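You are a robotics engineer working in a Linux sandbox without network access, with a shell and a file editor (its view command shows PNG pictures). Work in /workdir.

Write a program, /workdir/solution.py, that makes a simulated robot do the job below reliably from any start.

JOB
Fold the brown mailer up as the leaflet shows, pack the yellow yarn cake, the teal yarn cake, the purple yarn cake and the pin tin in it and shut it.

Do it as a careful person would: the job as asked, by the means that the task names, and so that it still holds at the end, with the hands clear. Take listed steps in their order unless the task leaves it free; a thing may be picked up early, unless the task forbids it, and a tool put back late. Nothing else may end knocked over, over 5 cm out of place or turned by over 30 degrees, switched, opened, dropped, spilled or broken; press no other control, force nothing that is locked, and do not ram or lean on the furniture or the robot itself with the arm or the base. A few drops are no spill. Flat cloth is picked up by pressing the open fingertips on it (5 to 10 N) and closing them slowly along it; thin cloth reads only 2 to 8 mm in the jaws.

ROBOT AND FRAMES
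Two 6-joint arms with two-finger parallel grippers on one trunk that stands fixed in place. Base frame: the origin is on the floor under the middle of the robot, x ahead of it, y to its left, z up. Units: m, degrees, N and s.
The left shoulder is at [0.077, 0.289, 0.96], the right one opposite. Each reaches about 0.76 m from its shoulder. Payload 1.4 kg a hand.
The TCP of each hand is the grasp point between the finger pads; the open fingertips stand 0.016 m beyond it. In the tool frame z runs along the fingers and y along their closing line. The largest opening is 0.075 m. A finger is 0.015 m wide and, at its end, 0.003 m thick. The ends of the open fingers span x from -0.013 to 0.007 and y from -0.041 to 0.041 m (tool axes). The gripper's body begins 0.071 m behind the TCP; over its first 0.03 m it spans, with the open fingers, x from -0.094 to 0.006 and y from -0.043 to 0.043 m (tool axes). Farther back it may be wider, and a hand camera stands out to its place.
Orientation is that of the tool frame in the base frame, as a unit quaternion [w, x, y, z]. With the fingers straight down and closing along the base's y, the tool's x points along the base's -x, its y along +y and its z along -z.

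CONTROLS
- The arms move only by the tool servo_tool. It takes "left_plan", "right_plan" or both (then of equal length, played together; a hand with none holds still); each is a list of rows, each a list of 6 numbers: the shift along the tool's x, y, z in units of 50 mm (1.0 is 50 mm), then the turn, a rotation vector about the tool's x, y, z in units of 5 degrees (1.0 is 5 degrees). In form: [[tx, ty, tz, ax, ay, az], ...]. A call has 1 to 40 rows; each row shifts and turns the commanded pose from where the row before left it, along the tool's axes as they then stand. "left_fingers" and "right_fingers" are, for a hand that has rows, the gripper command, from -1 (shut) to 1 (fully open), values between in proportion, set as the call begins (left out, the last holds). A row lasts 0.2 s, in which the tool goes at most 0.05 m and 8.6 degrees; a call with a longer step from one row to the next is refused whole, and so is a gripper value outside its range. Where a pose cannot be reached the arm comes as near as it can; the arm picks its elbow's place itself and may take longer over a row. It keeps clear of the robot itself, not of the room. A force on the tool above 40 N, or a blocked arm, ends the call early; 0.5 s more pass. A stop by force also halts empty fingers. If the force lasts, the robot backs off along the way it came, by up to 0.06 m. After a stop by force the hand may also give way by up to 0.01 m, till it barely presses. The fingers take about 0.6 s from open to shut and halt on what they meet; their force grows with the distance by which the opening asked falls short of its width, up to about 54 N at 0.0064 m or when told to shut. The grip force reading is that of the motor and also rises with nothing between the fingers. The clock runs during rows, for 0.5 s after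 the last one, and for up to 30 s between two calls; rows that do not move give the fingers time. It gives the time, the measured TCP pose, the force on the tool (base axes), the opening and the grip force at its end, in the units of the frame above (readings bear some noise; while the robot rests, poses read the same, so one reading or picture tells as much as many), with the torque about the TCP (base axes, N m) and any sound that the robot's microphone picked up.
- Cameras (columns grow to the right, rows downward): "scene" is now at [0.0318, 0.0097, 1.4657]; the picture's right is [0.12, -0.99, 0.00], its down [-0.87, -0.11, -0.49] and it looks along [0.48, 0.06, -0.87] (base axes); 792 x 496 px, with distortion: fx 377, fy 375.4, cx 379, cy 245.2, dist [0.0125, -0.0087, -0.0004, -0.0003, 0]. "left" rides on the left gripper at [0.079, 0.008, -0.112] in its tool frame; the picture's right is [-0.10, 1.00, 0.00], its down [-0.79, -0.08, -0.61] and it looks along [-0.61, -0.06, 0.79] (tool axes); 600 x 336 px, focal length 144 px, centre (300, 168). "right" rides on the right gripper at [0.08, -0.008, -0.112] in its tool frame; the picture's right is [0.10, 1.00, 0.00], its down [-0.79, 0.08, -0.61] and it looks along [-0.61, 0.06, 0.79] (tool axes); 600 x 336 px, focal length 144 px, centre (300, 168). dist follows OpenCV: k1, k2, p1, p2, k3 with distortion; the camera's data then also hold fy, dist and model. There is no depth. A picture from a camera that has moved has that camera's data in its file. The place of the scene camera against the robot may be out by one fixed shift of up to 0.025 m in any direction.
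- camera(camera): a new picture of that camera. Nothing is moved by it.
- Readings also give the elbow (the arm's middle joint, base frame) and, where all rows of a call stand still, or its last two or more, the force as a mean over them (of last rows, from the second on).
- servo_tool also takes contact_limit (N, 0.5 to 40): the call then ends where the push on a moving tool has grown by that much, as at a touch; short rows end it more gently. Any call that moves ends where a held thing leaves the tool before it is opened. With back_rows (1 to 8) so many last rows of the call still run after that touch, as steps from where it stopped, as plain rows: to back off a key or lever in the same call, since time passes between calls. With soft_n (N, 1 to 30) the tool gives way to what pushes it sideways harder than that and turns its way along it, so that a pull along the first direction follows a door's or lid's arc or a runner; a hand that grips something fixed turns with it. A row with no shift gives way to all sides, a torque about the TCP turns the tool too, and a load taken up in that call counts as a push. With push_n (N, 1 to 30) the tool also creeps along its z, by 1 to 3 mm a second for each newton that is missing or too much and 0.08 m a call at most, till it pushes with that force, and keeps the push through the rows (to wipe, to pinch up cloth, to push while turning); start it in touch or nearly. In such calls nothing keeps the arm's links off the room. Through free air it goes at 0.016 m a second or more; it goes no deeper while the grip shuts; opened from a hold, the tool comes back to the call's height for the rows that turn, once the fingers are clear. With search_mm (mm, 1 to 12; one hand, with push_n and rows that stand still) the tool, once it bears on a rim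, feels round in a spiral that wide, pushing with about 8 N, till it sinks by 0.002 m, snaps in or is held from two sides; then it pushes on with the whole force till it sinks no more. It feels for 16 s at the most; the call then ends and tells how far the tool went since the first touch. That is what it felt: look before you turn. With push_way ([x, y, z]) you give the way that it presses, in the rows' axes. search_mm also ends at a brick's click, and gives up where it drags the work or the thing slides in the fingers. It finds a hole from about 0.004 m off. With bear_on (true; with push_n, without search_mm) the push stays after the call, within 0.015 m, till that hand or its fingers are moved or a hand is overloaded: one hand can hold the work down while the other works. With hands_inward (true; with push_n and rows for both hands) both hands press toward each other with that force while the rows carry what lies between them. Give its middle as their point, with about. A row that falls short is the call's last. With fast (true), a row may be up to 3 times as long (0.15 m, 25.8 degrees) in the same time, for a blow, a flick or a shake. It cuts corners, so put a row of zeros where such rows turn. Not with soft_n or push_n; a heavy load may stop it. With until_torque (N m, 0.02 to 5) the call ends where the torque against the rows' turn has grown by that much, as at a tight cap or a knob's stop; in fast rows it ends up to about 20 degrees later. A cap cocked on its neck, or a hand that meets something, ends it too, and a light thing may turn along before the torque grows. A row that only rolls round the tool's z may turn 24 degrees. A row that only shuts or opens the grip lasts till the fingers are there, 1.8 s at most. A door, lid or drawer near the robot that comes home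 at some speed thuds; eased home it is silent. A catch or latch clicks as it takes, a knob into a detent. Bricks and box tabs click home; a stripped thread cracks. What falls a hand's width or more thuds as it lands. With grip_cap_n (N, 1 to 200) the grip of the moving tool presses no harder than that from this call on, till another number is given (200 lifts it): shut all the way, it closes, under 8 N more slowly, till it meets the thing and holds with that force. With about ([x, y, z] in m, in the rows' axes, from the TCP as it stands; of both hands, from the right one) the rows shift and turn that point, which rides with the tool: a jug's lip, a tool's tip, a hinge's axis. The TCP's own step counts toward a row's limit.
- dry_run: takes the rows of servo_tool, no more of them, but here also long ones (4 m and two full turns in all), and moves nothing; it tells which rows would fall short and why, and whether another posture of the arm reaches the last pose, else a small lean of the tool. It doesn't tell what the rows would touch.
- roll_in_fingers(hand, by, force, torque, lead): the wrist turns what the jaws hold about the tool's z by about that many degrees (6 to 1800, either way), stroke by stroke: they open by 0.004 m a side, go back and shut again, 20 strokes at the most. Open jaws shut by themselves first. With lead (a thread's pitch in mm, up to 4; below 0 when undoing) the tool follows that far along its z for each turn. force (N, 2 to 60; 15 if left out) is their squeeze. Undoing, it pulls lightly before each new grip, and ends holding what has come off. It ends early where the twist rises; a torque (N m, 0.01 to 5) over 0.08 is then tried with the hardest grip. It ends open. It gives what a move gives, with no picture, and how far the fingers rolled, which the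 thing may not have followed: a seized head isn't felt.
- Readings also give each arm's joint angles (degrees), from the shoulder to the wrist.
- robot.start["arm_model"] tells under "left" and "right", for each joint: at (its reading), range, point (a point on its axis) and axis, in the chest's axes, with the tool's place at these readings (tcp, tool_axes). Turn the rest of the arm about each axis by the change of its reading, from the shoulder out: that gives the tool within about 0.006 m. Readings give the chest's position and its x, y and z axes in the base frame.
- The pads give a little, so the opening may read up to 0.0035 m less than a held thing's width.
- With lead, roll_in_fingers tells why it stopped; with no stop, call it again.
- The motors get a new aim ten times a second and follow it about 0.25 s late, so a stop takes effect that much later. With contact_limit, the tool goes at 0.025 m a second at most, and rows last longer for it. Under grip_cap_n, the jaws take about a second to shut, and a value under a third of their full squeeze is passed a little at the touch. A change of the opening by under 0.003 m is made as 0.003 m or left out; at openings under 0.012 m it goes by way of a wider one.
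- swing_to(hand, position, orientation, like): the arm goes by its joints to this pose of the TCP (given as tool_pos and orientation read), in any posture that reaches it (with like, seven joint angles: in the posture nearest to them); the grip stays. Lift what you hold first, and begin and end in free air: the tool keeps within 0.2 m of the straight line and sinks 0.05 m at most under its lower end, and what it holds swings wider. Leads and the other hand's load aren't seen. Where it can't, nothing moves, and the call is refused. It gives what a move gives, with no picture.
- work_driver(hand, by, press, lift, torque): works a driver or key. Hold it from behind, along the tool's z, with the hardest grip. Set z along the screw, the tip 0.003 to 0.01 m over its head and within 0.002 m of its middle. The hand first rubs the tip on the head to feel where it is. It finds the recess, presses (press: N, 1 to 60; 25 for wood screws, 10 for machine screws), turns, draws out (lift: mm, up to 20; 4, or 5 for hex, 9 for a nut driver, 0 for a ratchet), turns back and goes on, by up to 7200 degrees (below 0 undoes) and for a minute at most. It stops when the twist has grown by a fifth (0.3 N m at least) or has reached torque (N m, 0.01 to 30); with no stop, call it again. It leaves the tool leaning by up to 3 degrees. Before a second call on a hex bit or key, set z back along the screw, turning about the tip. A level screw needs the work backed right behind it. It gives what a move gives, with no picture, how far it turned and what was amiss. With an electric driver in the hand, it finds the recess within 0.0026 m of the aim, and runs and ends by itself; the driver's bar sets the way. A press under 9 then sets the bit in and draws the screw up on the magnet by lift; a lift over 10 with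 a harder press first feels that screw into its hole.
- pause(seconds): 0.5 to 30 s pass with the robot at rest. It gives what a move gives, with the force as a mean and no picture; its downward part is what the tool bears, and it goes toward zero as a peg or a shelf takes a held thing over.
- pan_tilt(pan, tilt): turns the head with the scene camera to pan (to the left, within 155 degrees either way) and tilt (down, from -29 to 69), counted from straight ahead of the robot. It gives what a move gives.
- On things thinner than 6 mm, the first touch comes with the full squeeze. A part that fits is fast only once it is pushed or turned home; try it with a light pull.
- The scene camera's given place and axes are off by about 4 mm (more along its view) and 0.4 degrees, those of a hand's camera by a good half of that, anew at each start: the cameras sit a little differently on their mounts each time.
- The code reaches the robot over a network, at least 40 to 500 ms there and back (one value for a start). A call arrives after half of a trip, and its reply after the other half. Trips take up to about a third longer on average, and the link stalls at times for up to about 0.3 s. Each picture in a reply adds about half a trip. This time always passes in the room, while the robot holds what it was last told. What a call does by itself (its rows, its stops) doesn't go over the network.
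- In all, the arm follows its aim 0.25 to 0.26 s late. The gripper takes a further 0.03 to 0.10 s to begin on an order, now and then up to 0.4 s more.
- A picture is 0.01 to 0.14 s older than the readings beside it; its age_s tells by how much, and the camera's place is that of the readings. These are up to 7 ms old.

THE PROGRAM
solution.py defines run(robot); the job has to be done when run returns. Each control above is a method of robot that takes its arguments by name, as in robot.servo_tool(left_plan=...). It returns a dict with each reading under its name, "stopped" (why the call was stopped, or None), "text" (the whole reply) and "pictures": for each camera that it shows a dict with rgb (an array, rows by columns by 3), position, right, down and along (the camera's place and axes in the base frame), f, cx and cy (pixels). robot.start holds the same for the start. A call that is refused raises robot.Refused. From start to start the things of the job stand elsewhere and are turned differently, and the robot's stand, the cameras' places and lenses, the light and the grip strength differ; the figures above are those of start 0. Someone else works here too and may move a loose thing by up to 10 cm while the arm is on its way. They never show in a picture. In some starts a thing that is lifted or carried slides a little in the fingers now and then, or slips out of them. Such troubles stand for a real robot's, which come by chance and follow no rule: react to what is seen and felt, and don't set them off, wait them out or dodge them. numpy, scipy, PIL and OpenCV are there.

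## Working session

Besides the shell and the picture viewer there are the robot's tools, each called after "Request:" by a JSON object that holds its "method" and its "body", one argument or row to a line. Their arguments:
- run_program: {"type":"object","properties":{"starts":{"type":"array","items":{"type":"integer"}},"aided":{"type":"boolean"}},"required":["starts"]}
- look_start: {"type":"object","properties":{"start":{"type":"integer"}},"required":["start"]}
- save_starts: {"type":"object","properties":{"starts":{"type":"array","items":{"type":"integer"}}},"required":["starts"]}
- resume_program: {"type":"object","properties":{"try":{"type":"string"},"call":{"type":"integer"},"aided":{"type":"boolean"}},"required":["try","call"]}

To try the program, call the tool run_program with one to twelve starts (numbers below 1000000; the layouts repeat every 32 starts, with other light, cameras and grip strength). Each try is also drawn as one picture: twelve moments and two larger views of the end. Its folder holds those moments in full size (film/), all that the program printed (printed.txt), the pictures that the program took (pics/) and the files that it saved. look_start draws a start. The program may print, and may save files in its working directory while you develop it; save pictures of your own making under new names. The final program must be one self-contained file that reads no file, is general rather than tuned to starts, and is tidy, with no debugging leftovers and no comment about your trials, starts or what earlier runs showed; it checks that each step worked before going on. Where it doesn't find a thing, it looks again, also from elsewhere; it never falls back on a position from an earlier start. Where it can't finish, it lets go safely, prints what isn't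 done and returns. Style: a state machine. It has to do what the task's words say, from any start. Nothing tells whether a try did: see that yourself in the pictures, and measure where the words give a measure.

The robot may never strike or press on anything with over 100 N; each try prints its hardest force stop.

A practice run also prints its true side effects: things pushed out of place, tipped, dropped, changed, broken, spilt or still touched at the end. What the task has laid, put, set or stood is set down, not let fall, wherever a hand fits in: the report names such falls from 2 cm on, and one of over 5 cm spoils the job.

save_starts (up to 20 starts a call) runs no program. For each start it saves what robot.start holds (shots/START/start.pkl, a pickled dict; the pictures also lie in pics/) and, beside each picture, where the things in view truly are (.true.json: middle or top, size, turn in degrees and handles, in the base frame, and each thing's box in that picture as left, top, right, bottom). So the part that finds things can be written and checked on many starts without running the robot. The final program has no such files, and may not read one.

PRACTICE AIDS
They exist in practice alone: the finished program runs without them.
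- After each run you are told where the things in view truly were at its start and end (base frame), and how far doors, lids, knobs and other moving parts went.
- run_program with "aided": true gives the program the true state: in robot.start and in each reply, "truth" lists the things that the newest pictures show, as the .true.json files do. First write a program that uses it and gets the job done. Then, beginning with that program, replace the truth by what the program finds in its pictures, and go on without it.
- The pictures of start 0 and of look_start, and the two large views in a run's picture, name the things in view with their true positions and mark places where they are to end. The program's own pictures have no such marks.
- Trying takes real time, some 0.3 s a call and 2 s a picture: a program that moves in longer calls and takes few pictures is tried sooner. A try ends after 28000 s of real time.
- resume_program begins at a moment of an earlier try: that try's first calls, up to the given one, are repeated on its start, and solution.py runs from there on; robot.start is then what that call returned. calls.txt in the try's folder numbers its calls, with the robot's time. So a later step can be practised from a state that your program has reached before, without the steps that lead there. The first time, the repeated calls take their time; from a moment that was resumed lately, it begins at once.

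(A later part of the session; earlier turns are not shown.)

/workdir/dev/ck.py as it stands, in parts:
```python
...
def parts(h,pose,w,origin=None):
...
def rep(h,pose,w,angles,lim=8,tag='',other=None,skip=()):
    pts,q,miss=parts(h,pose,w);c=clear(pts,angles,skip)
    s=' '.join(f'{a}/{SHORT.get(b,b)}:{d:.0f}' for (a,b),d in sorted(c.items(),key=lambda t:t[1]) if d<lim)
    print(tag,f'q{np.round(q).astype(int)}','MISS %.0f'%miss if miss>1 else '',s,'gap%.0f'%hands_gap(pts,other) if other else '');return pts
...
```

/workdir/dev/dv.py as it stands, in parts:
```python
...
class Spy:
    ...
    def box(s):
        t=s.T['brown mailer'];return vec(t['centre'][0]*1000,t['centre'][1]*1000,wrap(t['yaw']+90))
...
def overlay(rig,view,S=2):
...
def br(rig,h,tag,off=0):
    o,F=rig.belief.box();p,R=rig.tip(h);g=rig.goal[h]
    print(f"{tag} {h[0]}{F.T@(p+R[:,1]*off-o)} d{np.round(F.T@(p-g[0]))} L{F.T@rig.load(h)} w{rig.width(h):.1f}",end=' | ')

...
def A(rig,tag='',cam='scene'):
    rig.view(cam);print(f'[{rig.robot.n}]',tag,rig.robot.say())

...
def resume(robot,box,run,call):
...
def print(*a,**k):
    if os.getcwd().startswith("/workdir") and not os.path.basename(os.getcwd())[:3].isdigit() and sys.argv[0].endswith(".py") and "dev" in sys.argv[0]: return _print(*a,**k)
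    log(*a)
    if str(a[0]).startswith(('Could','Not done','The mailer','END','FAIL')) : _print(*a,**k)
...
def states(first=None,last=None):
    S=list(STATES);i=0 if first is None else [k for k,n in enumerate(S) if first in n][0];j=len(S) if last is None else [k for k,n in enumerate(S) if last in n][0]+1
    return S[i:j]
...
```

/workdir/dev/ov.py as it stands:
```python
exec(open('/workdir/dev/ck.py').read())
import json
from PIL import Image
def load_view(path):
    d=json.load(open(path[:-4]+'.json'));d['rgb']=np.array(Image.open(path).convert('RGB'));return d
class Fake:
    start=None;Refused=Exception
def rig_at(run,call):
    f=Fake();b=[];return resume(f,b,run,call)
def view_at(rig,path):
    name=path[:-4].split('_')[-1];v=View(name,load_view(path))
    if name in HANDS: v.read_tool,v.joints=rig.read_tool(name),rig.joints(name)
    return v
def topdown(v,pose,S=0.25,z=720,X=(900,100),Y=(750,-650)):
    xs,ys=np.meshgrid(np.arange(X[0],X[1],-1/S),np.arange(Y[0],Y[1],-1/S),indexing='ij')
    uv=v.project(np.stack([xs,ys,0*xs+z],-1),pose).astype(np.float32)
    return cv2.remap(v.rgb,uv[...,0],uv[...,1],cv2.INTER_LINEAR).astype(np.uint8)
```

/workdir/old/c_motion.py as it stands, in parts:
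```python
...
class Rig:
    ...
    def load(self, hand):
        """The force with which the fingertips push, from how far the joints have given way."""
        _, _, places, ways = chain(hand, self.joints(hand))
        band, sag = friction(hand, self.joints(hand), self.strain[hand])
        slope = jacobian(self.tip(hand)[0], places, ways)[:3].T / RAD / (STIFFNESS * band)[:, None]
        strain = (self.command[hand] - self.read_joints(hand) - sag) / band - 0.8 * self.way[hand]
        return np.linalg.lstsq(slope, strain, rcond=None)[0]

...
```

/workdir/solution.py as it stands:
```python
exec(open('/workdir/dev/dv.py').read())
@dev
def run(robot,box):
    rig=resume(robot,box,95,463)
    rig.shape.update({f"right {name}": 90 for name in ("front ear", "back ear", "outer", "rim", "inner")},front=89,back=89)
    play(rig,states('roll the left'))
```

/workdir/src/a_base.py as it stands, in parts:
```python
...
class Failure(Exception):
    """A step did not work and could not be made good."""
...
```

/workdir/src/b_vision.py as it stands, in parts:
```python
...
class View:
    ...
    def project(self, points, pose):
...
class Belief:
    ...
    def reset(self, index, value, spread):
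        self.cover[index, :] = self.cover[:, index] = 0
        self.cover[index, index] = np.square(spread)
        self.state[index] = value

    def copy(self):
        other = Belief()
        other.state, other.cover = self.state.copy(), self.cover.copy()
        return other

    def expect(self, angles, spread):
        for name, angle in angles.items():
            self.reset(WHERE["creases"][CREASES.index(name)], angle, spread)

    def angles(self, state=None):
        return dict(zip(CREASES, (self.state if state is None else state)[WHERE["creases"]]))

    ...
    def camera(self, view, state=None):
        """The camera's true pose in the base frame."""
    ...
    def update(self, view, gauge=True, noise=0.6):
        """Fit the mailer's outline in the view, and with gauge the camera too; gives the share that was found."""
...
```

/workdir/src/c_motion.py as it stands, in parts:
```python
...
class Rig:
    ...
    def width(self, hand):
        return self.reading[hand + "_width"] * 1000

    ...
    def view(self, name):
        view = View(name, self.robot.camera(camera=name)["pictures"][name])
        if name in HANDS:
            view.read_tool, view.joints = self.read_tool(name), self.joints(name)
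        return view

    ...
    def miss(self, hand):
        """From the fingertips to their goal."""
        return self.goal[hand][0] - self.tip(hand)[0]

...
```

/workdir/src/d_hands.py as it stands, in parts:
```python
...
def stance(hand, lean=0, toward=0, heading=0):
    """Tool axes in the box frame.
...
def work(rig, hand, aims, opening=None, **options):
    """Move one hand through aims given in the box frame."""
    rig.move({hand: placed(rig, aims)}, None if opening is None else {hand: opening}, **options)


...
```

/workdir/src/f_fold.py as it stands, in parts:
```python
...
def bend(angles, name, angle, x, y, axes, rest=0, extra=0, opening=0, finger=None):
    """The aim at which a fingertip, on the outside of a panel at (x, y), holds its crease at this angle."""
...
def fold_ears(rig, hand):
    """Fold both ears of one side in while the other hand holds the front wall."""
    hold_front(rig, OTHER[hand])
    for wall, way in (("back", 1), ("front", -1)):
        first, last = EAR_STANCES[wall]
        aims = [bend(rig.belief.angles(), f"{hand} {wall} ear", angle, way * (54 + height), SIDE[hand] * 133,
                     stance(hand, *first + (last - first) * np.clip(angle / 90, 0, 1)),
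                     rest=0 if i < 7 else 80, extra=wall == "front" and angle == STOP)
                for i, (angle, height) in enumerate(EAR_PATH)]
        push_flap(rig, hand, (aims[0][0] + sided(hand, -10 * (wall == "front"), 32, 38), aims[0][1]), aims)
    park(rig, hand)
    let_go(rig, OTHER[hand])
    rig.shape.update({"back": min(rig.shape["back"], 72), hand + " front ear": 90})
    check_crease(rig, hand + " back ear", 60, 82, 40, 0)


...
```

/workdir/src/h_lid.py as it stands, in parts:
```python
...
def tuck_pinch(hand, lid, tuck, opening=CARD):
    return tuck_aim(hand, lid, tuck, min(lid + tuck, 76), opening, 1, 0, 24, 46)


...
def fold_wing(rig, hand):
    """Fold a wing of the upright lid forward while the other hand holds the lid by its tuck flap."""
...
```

```bash
cd /workdir; sed -n 1,45p old/h_lid.py; cat runs/084_start12/solution.py; cut -c1-220 runs/084_start12/printed.txt | head -20; cat > dev/t8.py <<'E'
exec(open('/workdir/dev/ov.py').read())
run=int(sys.argv[1]);a,b=int(sys.argv[2]),int(sys.argv[3])
S=pickle.load(open(glob.glob(f'runs/{run:03d}_*/states.pkl')[0] if len(sys.argv)<5 else f'runs/{run:03d}_start{sys.argv[4]}/states.pkl','rb'))
for c in range(a,b+1):
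    if c not in S: continue
    r=rig_at(run if len(sys.argv)<5 else f'{run:03d}_start{sys.argv[4]}',c);o,F=r.belief.box()
    print(c,*[f"{h[0]}{F.T@(r.tip(h)[0]-o)} miss{F.T@r.miss(h) if r.goal[h] else ''} F{F.T@r.push[h][:3]} w{r.width(h):.1f}" for h in HANDS if r.tip(h)[0][2]<935])
E
python3 dev/t8.py 96 602 621
```

```text
# ---------------------------------------------------------------- the lid

TRAY = {"front": 90, "back": 90, **{f"{hand} {name}": 90 for hand in HANDS
                                    for name in ("front ear", "back ear", "outer", "rim", "inner")}}


WING_PATH = (-20, 0, 30, 60, 90, 120, 153, 120, 95, 62)


def wing_aims(hand):
    first, last = vec(56, 88, 0), vec(53, 55, -35)
    return [bend(TRAY, hand + " wing", angle, 170, SIDE[hand] * 123, stance(hand, *first + (last - first) * np.clip(angle / 90, 0, 1)),
                 0 if i < 7 else 80) for i, angle in enumerate(WING_PATH)]


STRADDLE = 36


def tuck_aim(hand, lid, tuck, tilt, opening, finger, rest, radius=33, lean=38):
    """The aim at which the front (-1) or rear (1) fingertip holds the tuck flap, pushing towards the lid's hinge."""
    corner = on_panel({**TRAY, "lid": lid, "tuck": tuck}, "tuck", 211.5 + radius, 0, 0)
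    axes = ry(-tilt) @ stance(hand, lean, 90, 90)
    place = corner + 6.5 * axes[:, 0] * np.sign(axes[2, 0]) - ry(-tilt)[:, 0] * finger * opening / 2
    push = spring(STIFF["tuck"], tuck, rest) / (radius * np.sin(max(tuck, 40) * RAD)) * unit(vec(54, 0, 54.6) - corner)
    return place + sided(hand, 0, 10, 0), axes, push + ry(-lid) @ vec(-spring(STIFF["lid"], lid) / 100, 0, 0)


def tuck_pinch(hand, lid, tuck, opening=CARD):
    return tuck_aim(hand, lid, tuck, min(lid + tuck, 76), opening, 1, 0, 24, 46)


def hold_tuck(rig, hand):
    """Pinch the upright tuck flap and press down on it: that holds the lid and the tray."""
    grip = tuck_pinch(hand, 0, 0)[:2]
    work(rig, hand, above(grip, 50), 40, step=30)
    work(rig, hand, grip, step=10)
    rig.settle([hand], 1.5, 2)
    work(rig, hand, grip, 0, hold=7, grip_cap_n=200)
    work(rig, hand, (*grip, -6 * UP), least=3)
    br(rig,hand,'tuck');A(rig,'',hand)


def fold_wing(rig, hand):
exec(open('/workdir/dev/dv.py').read())
@dev
def run(robot,box):
    rig=resume(robot,box,82,509);relocate(rig)
    hold_side(rig,'right')
    turn_tuck(rig,'left');let_go(rig,'left',46);A(rig,'','left');relocate(rig)
    roll_tuck(rig,'left')
    let_go(rig,'right');park(rig,'right')
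    lower_lid(rig,'left')
side r[-13.8 -94.3  38.4] d[-1.  0. -2.] L[-1.5 -0.2 -5.6] w8.8 | [514]  box[397. -16.   5.] z1 t0 front:90 back:90 lid:1 tuck:-1 Lw:94 Ro:90 Rr:81 Ri:99 Rfe:90 Rw:88
turned l[ 31.3  12.2 162.6] d[ 1.  2. -1.] L[ 0.4  0.1 -1.8] w2.1 | [517]  box[398. -16.   5.] z2 t0 front:90 back:89 lid:2 tuck:76 Lw:94 Ro:90 Rr:81 Ri:99 Rfe:90 Rw:88
back l[ 42.1  11.1 175.1] d[ 4.  1. -1.] L[-3.9  2.7  1.2] w2.1 | [519]  box[398. -16.   5.] z2 t0 front:90 tuck:41 Lw:94 Ro:90 Rr:81 Ri:99 Rfe:90 Rbe:90 Rw:88
[523]  box[397. -16.   5.] z1 t0 front:90 back:90 tuck:41 Lw:94 Ro:90 Rr:81 Ri:99 Rfe:90 Rw:88
(7, 43, 0) l[ 41.7  -6.3 184.6] d[ 2. -1. -0.] L[-0.7  0.6  0.3] w46.2 | [529]  box[397. -16.   5.] z1 t0 front:90 back:91 lid:6 tuck:45 Lw:94 Ro:90 Rr:81 Ri:99 Rfe:90 Rw:88
(8, 55, -5) l[ 42.9  -4.3 174.4] d[ 9.  1. -2.] L[-1.3  0.5 -0.7] w46.2 | [531]  box[397. -16.   5.] z1 t0 front:90 back:91 lid:8 tuck:45 Lw:94 Ro:90 Rr:81 Ri:99 Rfe:90 Rw:88
(7, 70, -10) l[ 45.8  -5.6 165.9] d[13. -1. -1.] L[-1.2  0.5 -1.4] w46.2 | [533]  box[397. -16.   5.] z1 t0 front:90 back:92 lid:10 tuck:46 Lw:94 Ro:90 Rr:81 Ri:99 Rfe:90 Rw:88
(6, 90, -15) l[ 41.7  -5.6 158.5] d[ 8. -1.  4.] L[ 0.4 -0.8 -5.5] w46.5 | [535]  box[397. -16.   5.] z1 t0 front:90 back:92 lid:11 tuck:57 Lw:94 Ro:90 Rr:81 Ri:99 Rfe:90 Rw:88
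(9, 116, -20) l[ 35.7  -5.3 148.9] d[ 3. -0. 13.] L[  1.9  -2.5 -10. ] w46.5 | [537]  box[397. -16.   5.] z1 t0 front:90 back:91 lid:14 tuck:69 Lw:94 Ro:90 Rr:81 Ri:99 Rfe:90 Rw:88
settled l[ 34.8  -6.2 147.7] d[ 2. -1. 12.] L[  1.7  -6.5 -20.8] w46.9 | [540]  box[397. -16.   5.] z1 t0 front:90 back:91 lid:14 tuck:69 Lw:94 Ro:90 Rr:81 Ri:99 Rfe:90 Rw:88
shut l[ 32.2  -5.4 151.7] d[ 4. -0. 15.] L[  1.9  -2.6 -10.3] w36.0 | [542]  box[397. -16.   5.] z1 t0 front:90 back:91 lid:14 tuck:71 Lw:94 Ro:90 Rr:81 Ri:99 Rfe:90 Rw:88
free l[ 27.4  -6.3 153.8] d[-1. -1. 17.] L[-0.1 -2.  -5.1] w36.0 | [544]  box[397. -16.   5.] z1 t0 front:90 back:92 lid:16 tuck:61 Lw:94 Ro:90 Rr:81 Ri:99 Rfe:90 Rw:88
25 l[ -4.3  -8.5 130.2] d[-11.  -3.   4.] L[ 1.8 -0.  -3.3] w36.0 | [550]  box[404. -18.   7.] z1 t0 front:90 back:91 lid:42 tuck:52 Lr:78 Li:101 Lw:94 Rr:80 Ri:99 Rw:88
40 l[-19.3  -8.4 109.5] d[-10.  -3.  -2.] L[ 1.5  0.6 -1.5] w35.7 | [552]  box[408. -18.   6.] z1 t0 front:90 back:91 lid:57 tuck:52 Lo:90 Lr:78 Li:101 Lw:94 Rr:80 Rw:88
55 l[-29.7  -8.   88.8] d[-7. -3. -4.] L[-0.3  2.3  1.6] w35.7 | [554]  box[410. -17.   6.] z1 t0 front:90 lid:71 tuck:51 Lr:78 Li:101 Lfe:90 Lw:94 Rr:80 Rfe:90 Rw:88
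64 l[-35.4  -5.8  72.1] d[-8. -1. -8.] L[-0.4  2.   1. ] w35.7 | [556]  box[412. -17.   6.] z1 t0 front:90 lid:79 tuck:50 Lr:78 Li:101 Lfe:90 Lw:94 Rr:80 Rfe:90 Rw:88
70 l[-37.   -4.6  62.5] d[-7.  1. -9.] L[-0.4  1.6  0.9] w35.7 | [558]  box[414. -16.   6.] z1 t0 front:90 lid:84 tuck:50 Lo:90 Lr:78 Li:101 Lfe:90 Lw:94 Rfe:90 Rw:89
END call 558
602
603
604 r[ 50.3  -4.2 187.1] miss[ 2.9 -1.3  0.5] F[0. 0. 0.] w40.3
605 r[ 53.3  -5.  187.6] miss[-0.1 -0.5  0.1] F[0. 0. 0.] w40.3
606 r[ 54.1  -5.  187.7] miss[-0.9 -0.5 -0.1] F[0. 0. 0.] w2.1
607 r[ 54.5  -6.5 185.7] miss[-0.5  1.   1.9] F[ 0.  0. -6.] w2.1
608 l[ 70.5 117.7 112.3] miss[3.3 0.3 5.2] F[0. 0. 0.] w0.0 r[ 54.6  -6.4 185.6] miss[-0.6  1.   2.1] F[ 0.  0. -6.] w2.1
609 l[ 40.1  57.9 125.3] miss[-7.8  0.2 -7.8] F[ 1.9 -1.  -0. ] w0.0 r[ 57.4  -6.  185.7] miss[-3.4  0.5  2. ] F[ 0.  0. -6.] w2.1
613 l[ 32.4  58.3 117.1] miss[-0.1 -0.2  0.4] F[ 1.9 -1.  -0. ] w0.0 r[ 57.2  -6.1 185.6] miss[-3.2  0.6  2.1] F[ 0.  0. -6.] w2.1
614 l[ 27.7 113.3 117.5] miss[-1.7 -2.4 -0. ] F[0. 0. 0.] w0.0 r[ 57.   -6.1 185.7] miss[-3.   0.6  2. ] F[ 0.  0. -6.] w2.1
615 l[ 16.8 141.5 182.2] miss[-4.1 -1.8 -2.3] F[0. 0. 0.] w0.0 r[ 56.8  -6.1 185.7] miss[-2.8  0.6  2. ] F[ 0.  0. -6.] w2.1
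616 r[ 56.8  -6.1 185.8] miss[-2.8  0.6  1.9] F[ 0.  0. -6.] w2.1
617 r[ 57.3  -5.8 188.2] miss[-0.5 -0.3 -2.4] F[0. 0. 0.] w2.1
618 r[ 58.7  -3.5 188.9] miss[-1.9 -2.7 -3.1] F[0. 0. 0.] w30.1
619
620
621
```

```bash
cd /workdir; grep -A12 "^def stance\|^def touching\|^def bend" old/*.py | cut -d- -f2- | grep -v '^$' | head -60; cut -c1-200 runs/082_start12/printed.txt | head; cat runs/082_start12/solution.py
```

```text
old/d_hands.py:def stance(hand, lean=0, toward=0, heading=0):
    """Tool axes in the box frame.
    The hand leans towards the robot (toward = 0) or its own side (90).  The fingers close from left
    to right (heading = 0) or from front to back (90, their broad side turned to the other hand).
    """
    mirror = np.diag([1.0, -SIDE[hand], 1.0])
    return mirror @ rz(toward) @ ry(-lean) @ rz(heading - toward) @ mirror @ DOWN
def sided(hand, x, y, z):
    """A point or direction in the box frame, its y counted towards the hand's own side."""
    return vec(x, SIDE[hand] * y, z)
-
old/d_hands.py:def touching(point, normal, axes, opening=0, finger=None):
    """The pose in which a fingertip just touches a surface at this point.
    Of open fingers it is the one that lies in the direction given as finger.
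    """
    x, y, _ = axes.T @ normal
    if finger is None:
        return point + normal * (6.5 * abs(x) + 3 * abs(y)), axes
    closing = axes[:, 1] * np.sign(axes[:, 1] @ finger)
    return point + normal * (6.5 * abs(x) + 1.5 * abs(y)) - closing * (opening / 2 + 1.5), axes
def placed(rig, aims):
-
old/f_fold.py:def bend(angles, name, angle, x, y, axes, rest=0, extra=0, opening=0, finger=None):
    """The aim at which a fingertip, on the outside of a panel at (x, y), holds its crease at this angle."""
    frame, shift = panel_frames({**angles, name: angle})[name]
    _, point, axis, _ = PANELS[name]
    radius = np.linalg.norm(np.cross(vec(x, y, CARD / 2) - point, axis))
    force = spring(STIFF[name.split()[-1]], angle, rest) / radius + extra
    return *touching(frame @ vec(x, y, 0) + shift, -frame[:, 2], axes, opening, finger), force * frame[:, 2]
def lag(rig, hand, aim):
    """How far the fingertips stay short of an aim, along its push."""
    place, _, push = placed(rig, aim)[0]
    return (place - rig.tip(hand)[0]) @ unit(push[:3])
wing r[ 33.6 -60.9 116.8] d[ 1. -3. -1.] L[ 3.4  3.4 -1.3] w0.0 |  l[ 53.1  11.2 177.7] d[-1.  1. -3.] L[-0.2  0.4 -5.7] w2.1 | [502]  box[397. -16.   5.] z2 t0 front:90 back:90 lid:1 tuck:-1 Lw:94 Ro
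wing r[ 32.8 -57.2 117.9] d[1. 1. 0.] L[1.2 0.4 0.4] w0.0 | [506]  box[397. -16.   5.] z2 t0 front:90 back:90 lid:1 tuck:-1 Lw:94 Ro:90 Rr:81 Ri:98 Rfe:90 Rw:151
[509]  box[397. -16.   5.] z1 t0 back:90 lid:1 tuck:-1 Lr:78 Li:101 Lw:94 Ro:90 Rr:81 Ri:98 Rw:88
side r[-17.6 -95.4  35. ] d[-2. -1. -2.] L[-1.2 -0.1 -6.6] w9.1 | [514]  box[397. -16.   5.] z1 t0 front:90 back:90 lid:1 tuck:-1 Lw:94 Ro:90 Rr:81 Ri:99 Rfe:90 Rw:88
turned l[ 31.3  12.9 163. ] d[ 0.  3. -2.] L[ 1.2 -0.5 -2.1] w2.1 | [516]  box[398. -16.   5.] z1 t0 front:90 back:89 lid:2 tuck:74 Lw:94 Ro:90 Rr:81 Ri:99 Rfe:90 Rw:88
back l[ 41.8  10.7 175.3] d[ 4.  1. -1.] L[-3.4  2.4  1.2] w2.1 | [518]  box[398. -16.   5.] z2 t0 front:90 tuck:41 Lw:94 Ro:90 Rr:81 Ri:99 Rfe:90 Rbe:90 Rw:88
[526]  box[398. -15.   5.] z1 t0 tuck:40 Lr:78 Li:101 Lw:94 Ro:90 Rr:80 Ri:99 Rbe:90 Rw:88
(4, 50, -16) l[ 49.7   2.2 169.7] d[ 4.  2. -5.] L[-0.4  0.  -0.6] w36.0 | [532]  box[396. -16.   5.] z1 t0 back:91 lid:5 tuck:43 Lo:90 Lr:78 Li:101 Lw:94 Ro:90 Rr:80 Rw:88
(6, 70, -18) l[ 39.4   1.9 163.6] d[ 4.  2. -1.] L[ 0.3 -0.  -1.9] w36.0 | [534]  box[396. -16.   5.] z1 t0 front:90 back:91 lid:9 tuck:49 Lo:90 Lr:78 Li:101 Lw:94 Rr:80 Rw:88
(9, 90, -20) l[ 24.6   3.  152.5] d[-3.  3.  0.] L[ 1.9 -1.2 -5.1] w36.4 | [536]  box[396. -16.   5.] z1 t0 front:90 back:91 lid:17 tuck:58 Lo:90 Lr:78 Li:101 Lw:94 Rr:80 Rw:88
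exec(open('/workdir/dev/dv.py').read())
@dev
def run(robot,box):
    rig=resume(robot,box,77,499);relocate(rig)
    fold_wing(rig,'right');A(rig,'','right')
    hold_side(rig,'right')
    turn_tuck(rig,'left');let_go(rig,'left',STRADDLE)
    let_go(rig,'right')
    work(rig,'right',(vec(-60,-190,160),stance('right',15,90,0)),step=30);A(rig,'','right');relocate(rig)
    roll_tuck(rig,'left')
    lower_lid(rig,'left')
```

```bash
cd /workdir; cat > solution.py <<'E'
exec(open('/workdir/dev/dv.py').read())
def push_flap(rig, hand, approach, aims, settle=False):
    work(rig, hand, [approach, aims[0]], 0, step=25);br(rig,hand,'');A(rig,'',hand)
    for a in aims[1:5]:
        work(rig, hand, a, step=8);br(rig,hand,'');A(rig,'',hand)
    rig.view('scene')
    raise Failure('stop')
@dev
def run(robot,box):
    rig=resume(robot,box,96,602)
    fold_wing(rig,'left')
E
```

```text
(no output)
```

Request:
{"method": "resume_program", "body": {
  "try": "096_start12",
  "call": 602,
  "aided": true
}}

```text
start 12: the program ran to its end; ended at 1452 s after 16 calls; force stops 0; side effects: yarn box flap is still touched; picture: runs/097_start12/film.png
truly, at the start (base frame, m): brown mailer middle [0.384, -0.015, 0.721], turned -78.0 degrees; yellow yarn cake middle [0.503, -0.303, 0.734], turned 29.0 degrees; brown mailer inside top [0.388, -0.015, 0.723], turned -78.0 degrees; teal yarn cake middle [0.309, -0.266, 0.734], turned -35.0 degrees; purple yarn cake middle [0.41, 0.251, 0.734], turned -152.0 degrees; pin tin middle [0.492, 0.182, 0.73], turned 15.0 degrees; brown mailer right front ear middle [0.33, -0.147, 0.721], turned to -0.0 degrees (shut 90.0, open 0.0); brown mailer right wall top middle [0.415, -0.167, 0.721], turned to 0.0 degrees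 (shut 90.0, open 0.0); brown mailer right inner wall middle [0.421, -0.196, 0.721], turned to 0.0 degrees (shut 90.0, open 0.0); brown mailer right outer wall middle [0.409, -0.138, 0.721], turned to -0.0 degrees (shut 90.0, open 0.0); brown mailer right back ear middle [0.485, -0.116, 0.721], turned to 0.0 degrees (shut 90.0, open 0.0); brown mailer front wall middle [0.305, -0.031, 0.721], turned to 0.0 degrees (shut 90.0, open 0.0); brown mailer back wall middle [0.463, 0.001, 0.721], turned to -0.0 degrees (shut 90.0, open 0.0); brown mailer right lid wing middle [0.562, -0.087, 0.721], turned to 0.0 degrees (shut 90.0, open 0.0); brown mailer lid middle [0.54, 0.016, 0.721], turned to -0.0 degrees (shut 90.0, open 0.0); brown mailer left front ear middle [0.283, 0.085, 0.721], turned to -0.0 degrees (shut 90.0, open 0.0)
truly, at the end (base frame, m): brown mailer middle [0.398, -0.016, 0.722], turned -91.0 degrees; yellow yarn cake middle [0.396, -0.072, 0.737], turned 74.0 degrees; brown mailer inside top [0.402, -0.016, 0.723], turned -91.0 degrees; teal yarn cake middle [0.414, -0.034, 0.737], turned -9.0 degrees; purple yarn cake middle [0.415, 0.051, 0.737], turned 173.0 degrees; pin tin middle [0.403, 0.009, 0.733], turned -21.0 degrees; brown mailer tuck flap middle [0.452, -0.017, 0.902], turned to -1.0 degrees (shut 90.0, open 0.0); brown mailer left lid wing middle [0.443, 0.087, 0.828], turned to 31.7 degrees (shut 90.0, open 0.0); brown mailer left wall top middle [0.4, 0.079, 0.775], turned to 88.7 degrees (shut 90.0, open 0.0); brown mailer lid middle [0.452, -0.017, 0.827], turned to 0.2 degrees (shut 90.0, open 0.0); brown mailer left outer wall middle [0.4, 0.083, 0.748], turned to 89.5 degrees (shut 90.0, open 0.0); brown mailer left inner wall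 middle [0.4, 0.075, 0.749], turned to 90.5 degrees (shut 90.0, open 0.0); brown mailer left front ear middle [0.369, 0.08, 0.747], turned to 89.5 degrees (shut 90.0, open 0.0); brown mailer right lid wing middle [0.447, -0.123, 0.828], turned to 10.5 degrees (shut 90.0, open 0.0); brown mailer back wall middle [0.452, -0.017, 0.748], turned to 90.2 degrees (shut 90.0, open 0.0); brown mailer front wall middle [0.344, -0.015, 0.748], turned to 89.4 degrees (shut 90.0, open 0.0)
truly, parts that move: brown mailer right front ear turns from 90 (shut) to 0 (open) degrees: -0 at the start, -0 to -0 on the way, -0 at the end; brown mailer right wall top turns from 90 (shut) to 0 (open) degrees: 0 at the start, 0 to 78.6 on the way, 77.1 at the end; brown mailer right inner wall turns from 90 (shut) to 0 (open) degrees: 0 at the start, 0 to 101.9 on the way, 101.9 at the end; brown mailer right outer wall turns from 90 (shut) to 0 (open) degrees: -0 at the start, -0 to 89.9 on the way, 89.6 at the end; brown mailer right back ear turns from 90 (shut) to 0 (open) degrees: 0 at the start, 0 to 0 on the way, 0 at the end; brown mailer front wall turns from 90 (shut) to 0 (open) degrees: 0 at the start, 0 to 89.4 on the way, 89.4 at the end; brown mailer back wall turns from 90 (shut) to 0 (open) degrees: -0 at the start, -0 to 90.8 on the way, 90.2 at the end; brown mailer right lid wing turns from 90 (shut) to 0 (open) degrees: 0 at the start, 0 to 10.5 on the way, 10.5 at the end
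FAILURE stop
END call 618
```

```bash
cd /workdir; cat runs/097_start12/log.txt | cut -c1-200; python3 dev/mont.py 97 3 1.6 170,60,470,300 left:-5:
```

```text
 l[ 70.3 117.7 112.1] d[-4. -0. -5.] L[0.2 0.7 1.3] w0.0
[609]  box[399. -16.  -1.] back:90 Lo:90 Lr:89 Li:90 Lfe:90 Lbe:90 Rw:10
 l[ 61.7 125.4 114.6] d[-0.  2. -3.] L[ 0.5 -1.1 -0.4] w0.0
[611]  box[399. -16.  -1.] Lw:2
 l[ 46.6 126.  116.5] d[ 3.  4. -1.] L[ 0.5 -3.  -1.3] w0.0
[613]  box[399. -16.  -1.] Lw:20
 l[ 27.2 113.7 116.8] d[ 0.  2. -1.] L[ 0.2 -2.7 -1.4] w0.0
[615]  box[398. -16.  -1.] tuck:-1 Lw:52
 l[ 15.2  89.9 118.6] d[-3. -4.  1.] L[ 1.2 -1.5 -1.3] w0.0
[617]  box[398. -16.  -1.] Lw:32
FAILURE stop
END call 618
/workdir/runs/097_start12 (1440, 768) 5
```

View /workdir/dev/m.png

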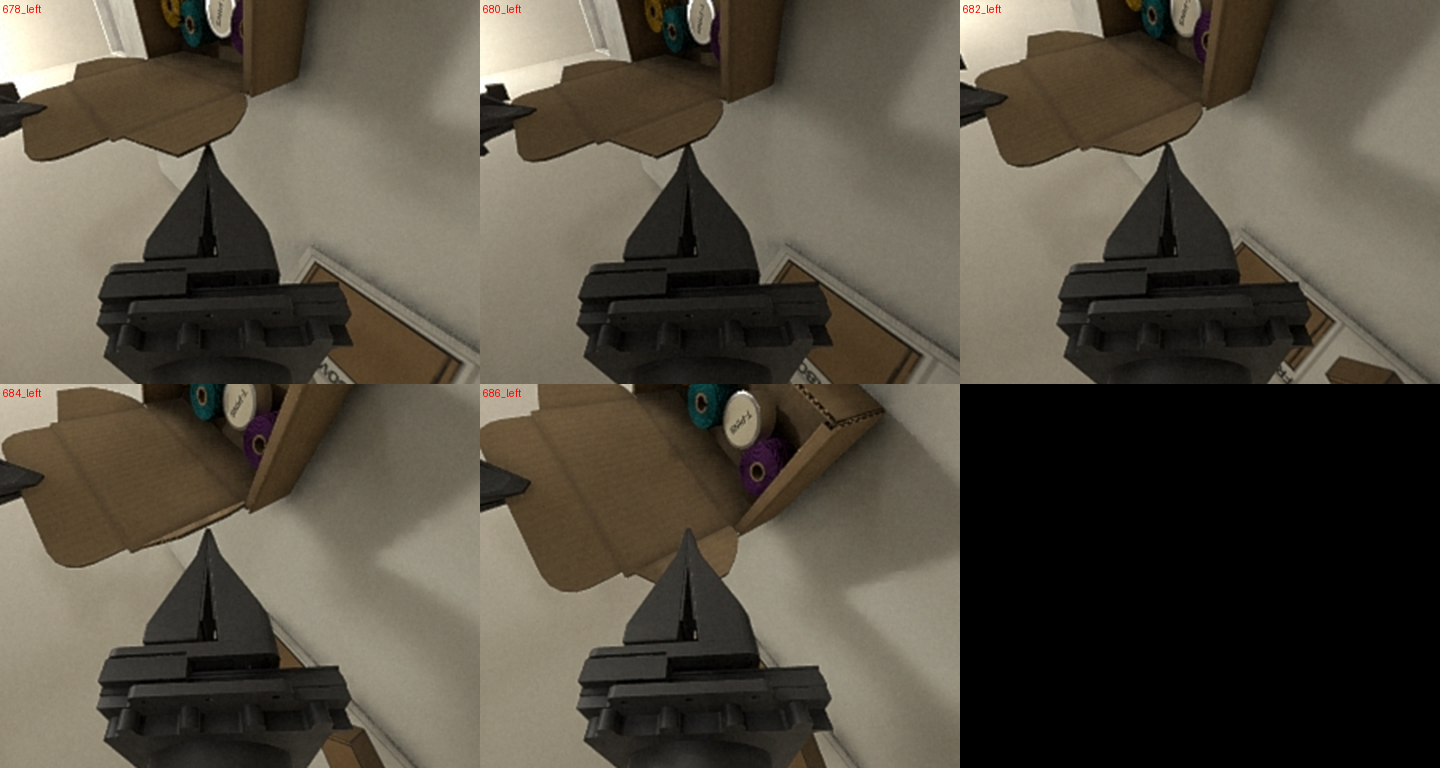

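```bash
cd /workdir; cat > dev/t12.py <<'E'
exec(open('/workdir/dev/ov.py').read())
ims=[]
for c,p,w in((608,678,0),(612,682,20),(614,684,52)):
    r=rig_at(97,c);v=view_at(r,f'runs/097_start12/pics/{p}_left.png')
    r.belief.expect({**dict.fromkeys(CREASES,0),**TRAY,'left wing':w,'right wing':10},1)
    im=overlay(r,v,4);pose=r.belief.camera(v)
    t=r.tip('left');u=(v.project(np.array([t[0]+t[1][:,0]*k for k in(-6.5,0,6.5)]),pose)+.5)*4-.5
    for q in u: cv2.circle(im,tuple(np.round(q).astype(int)),2,(255,0,0),-1)
    ims.append(im[240:800,760:1400])
    b=r.belief.copy();b.expect(b.angles(),2);b.reset(WHERE['box'],b['box'],(8,8,1));print(b.update(v,gauge=False),b['box']-r.belief['box'],b['jitter'],b.angles()['left wing'],b.angles()['lid'])
Image.fromarray(np.hstack(ims)).save('dev/m.png')
E
python3 dev/t12.py
```

```text
0.9069767441860465 [ 2.  -0.2 -0.1] [-0.   0.  -1.3  0.1  0.1 -0. ] 1.0187841405837113 -0.02529306424779155
0.9267015706806283 [-2.2 -0.6 -0.3] [ 0.   0.  -0.9  0.1  0.1  0. ] 21.323845985717995 1.0300181680936236
0.9378238341968912 [-1.7 -1.1 -0.3] [ 0.   0.  -0.6  0.   0.1  0. ] 53.31962625760044 0.14291085097549117
```

View /workdir/dev/m.png

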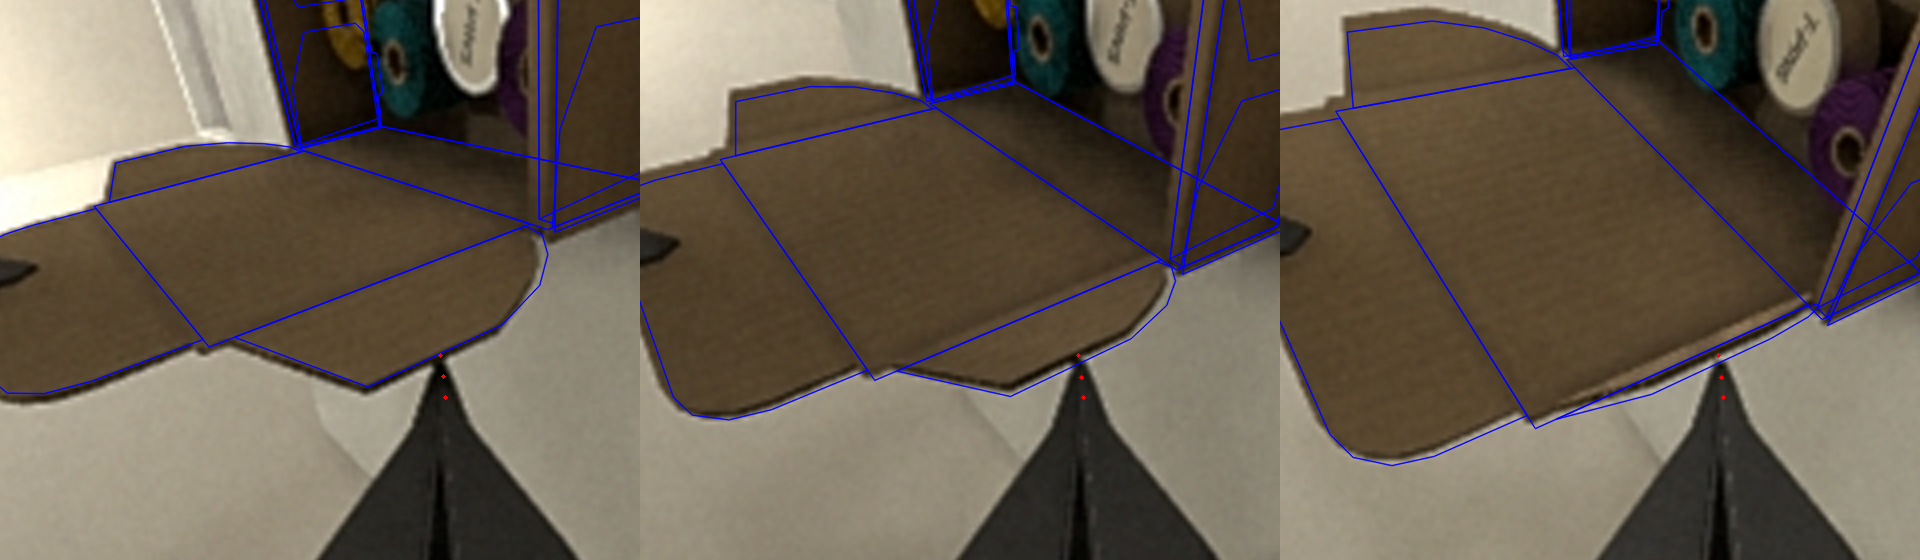

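```bash
cd /workdir; cat > dev/t13.py <<'E'
exec(open('/workdir/dev/ck.py').read())
ORIGIN=vec(402,-20,720)
for hand in HANDS:
  oth=parts(OTHER[hand],tuck_pinch(OTHER[hand],0,0)[:2],3)[0]
  for y in (123,116):
    for angle in(-20,0,45,90,120,153):
        first, last = vec(56, 88, 0), vec(53, 55, -35)
        a=bend(TRAY, hand + " wing", angle, 170, SIDE[hand] * y,stance(hand, *first + (last - first) * np.clip(angle / 90, 0, 1)))
        rep(hand,a[:2],0,{**TRAY,hand+' wing':angle},12,f'{hand} {y} {angle}',oth,skip=(('tip',hand+' wing'),))
E
python3 dev/t13.py
```

```text
left 123 -20 q[ 6 49 83 36 35 13]  fing/Lw:0 gap138
left 123 0 q[ 6 47 87 35 35 12]  fing/Lw:2 gap142
left 123 45 q[  7  31 117   0  43  39]  fing/Lw:6 gap138
left 123 90 q[ 15  23 135 -23  59  63]  fing/Lw:9 gap121
left 123 120 q[ 18  24 133 -24  61  66]  fing/Lw:11 gap105
left 123 153 q[ 20  26 129 -23  63  67]  fing/Lw:3 fing/lid:6 tip/lid:10 gap87
left 116 -20 q[ 7 49 84 34 35 14]  fing/Lw:0 gap132
left 116 0 q[ 7 47 88 33 35 13]  fing/Lw:0 gap136
left 116 45 q[  8  32 116   0  43  40]  fing/Lw:5 gap133
left 116 90 q[ 14  24 133 -22  59  63]  fing/Lw:9 gap119
left 116 120 q[ 17  25 132 -23  61  65]  fing/Lw:11 gap106
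left 116 153 q[ 19  27 129 -22  62  66]  fing/Lw:3 fing/lid:4 tip/lid:7 gap92
right 123 -20 q[ 1 50 80 45 34  4]  fing/Rw:0 gap138
right 123 0 q[ 1 48 84 43 34  3]  fing/Rw:2 gap142
right 123 45 q[  1  31 116   7  40  31]  fing/Rw:6 gap138
right 123 90 q[  8  22 136 -19  54  57]  fing/Rw:9 gap121
right 123 120 q[ 11  23 135 -21  56  60]  fing/Rw:11 gap105
right 123 153 q[ 13  25 132 -21  58  62]  fing/Rw:3 fing/lid:6 tip/lid:10 gap87
right 116 -20 q[ 2 50 82 43 34  5]  fing/Rw:0 gap132
right 116 0 q[ 2 48 85 42 34  4]  fing/Rw:0 gap136
right 116 45 q[  2  32 115   7  40  32]  fing/Rw:5 gap133
right 116 90 q[  7  23 134 -19  54  57]  fing/Rw:9 gap119
right 116 120 q[ 10  23 133 -20  56  59]  fing/Rw:11 gap106
right 116 153 q[ 12  25 131 -20  57  61]  fing/Rw:3 fing/lid:4 tip/lid:7 gap92
```

```bash
cd /workdir; cat > dev/t13.py <<'E'
exec(open('/workdir/dev/ck.py').read())
hand='right'
for wall, way in (("back", 1), ("front", -1)):
  first, last = EAR_STANCES[wall]
  for y in (133,128):
    for angle,height in EAR_PATH[:7]:
        ang={'front':87,'back':71,'right inner':18,'right wing':17,'right back ear':82*(wall=='front'),'right front ear':-12*(wall=='back')}
        a=bend(ang, f"{hand} {wall} ear", angle, way * (54 + height), SIDE[hand] * y,stance(hand, *first + (last - first) * np.clip(angle / 90, 0, 1)))
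        rep(hand,a[:2],0,{**ang,f"{hand} {wall} ear":angle},7,f'{wall} {y} {angle}',skip=(('tip',f"{hand} {wall} ear"),))
E
python3 dev/t13.py
```

```text
back 133 -26 q[  7  44 109  14  72  92]  fing/Rbe:0 
back 133 0 q[  7  41 113  13  72  92]  fing/Rbe:0 
back 133 30 q[  6  38 119   8  70  89]  fing/Rbe:0 
back 133 60 q[  7  35 125   2  68  88]  fing/Rbe:3 
back 133 90 q[ 10  34 129  -4  67  88]  fing/Rbe:7 
back 133 112 q[ 13  35 128  -5  68  91]   
back 133 140 q[ 15  37 125  -5  69  94]  body/Rw:4 
back 128 -26 q[  8  44 109  14  72  93]  fing/Rbe:0 
back 128 0 q[  7  41 113  13  72  93]  fing/Rbe:0 
back 128 30 q[  7  39 119   8  70  90]  fing/Rbe:0 
back 128 60 q[  8  36 124   2  68  88]  fing/Rbe:1 
back 128 90 q[ 10  35 128  -4  67  88]  fing/Rbe:7 
back 128 112 q[ 12  36 127  -5  68  90]   
back 128 140 q[ 14  38 125  -5  68  93]  body/Rw:1 
front 133 -26 q[ 28  19 162 -35  74 -57]  fing/Rfe:1 
front 133 0 q[ 24  19 158 -32  72 -60]  fing/Rfe:3 
front 133 30 q[ 16  23 149 -19  58 -66]  fing/Rfe:0 
front 133 60 q[ 12  29 134   0  48 -72]  fing/Rfe:3 
front 133 90 q[ 12  38 117  22  42 -77]  fing/Rfe:3 
front 133 112 q[ 15  38 117  20  42 -73]  fing/Rfe:3 
front 133 140 q[ 18  38 119  15  43 -69]  fing/Rfe:3 
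front 128 -26 q[ 29  19 161 -35  74 -56]  fing/Rfe:0 
front 128 0 q[ 26  20 158 -32  72 -59]  fing/Rfe:2 
front 128 30 q[ 17  23 149 -20  58 -65]  fing/Rfe:0 
front 128 60 q[ 13  29 135  -1  48 -71]  fing/Rfe:1 
front 128 90 q[ 12  38 118  21  42 -76]  fing/Rfe:3 
front 128 112 q[ 15  38 118  19  42 -73]  fing/Rfe:3 
front 128 140 q[ 17  37 120  15  43 -69]  fing/Rfe:2 
```

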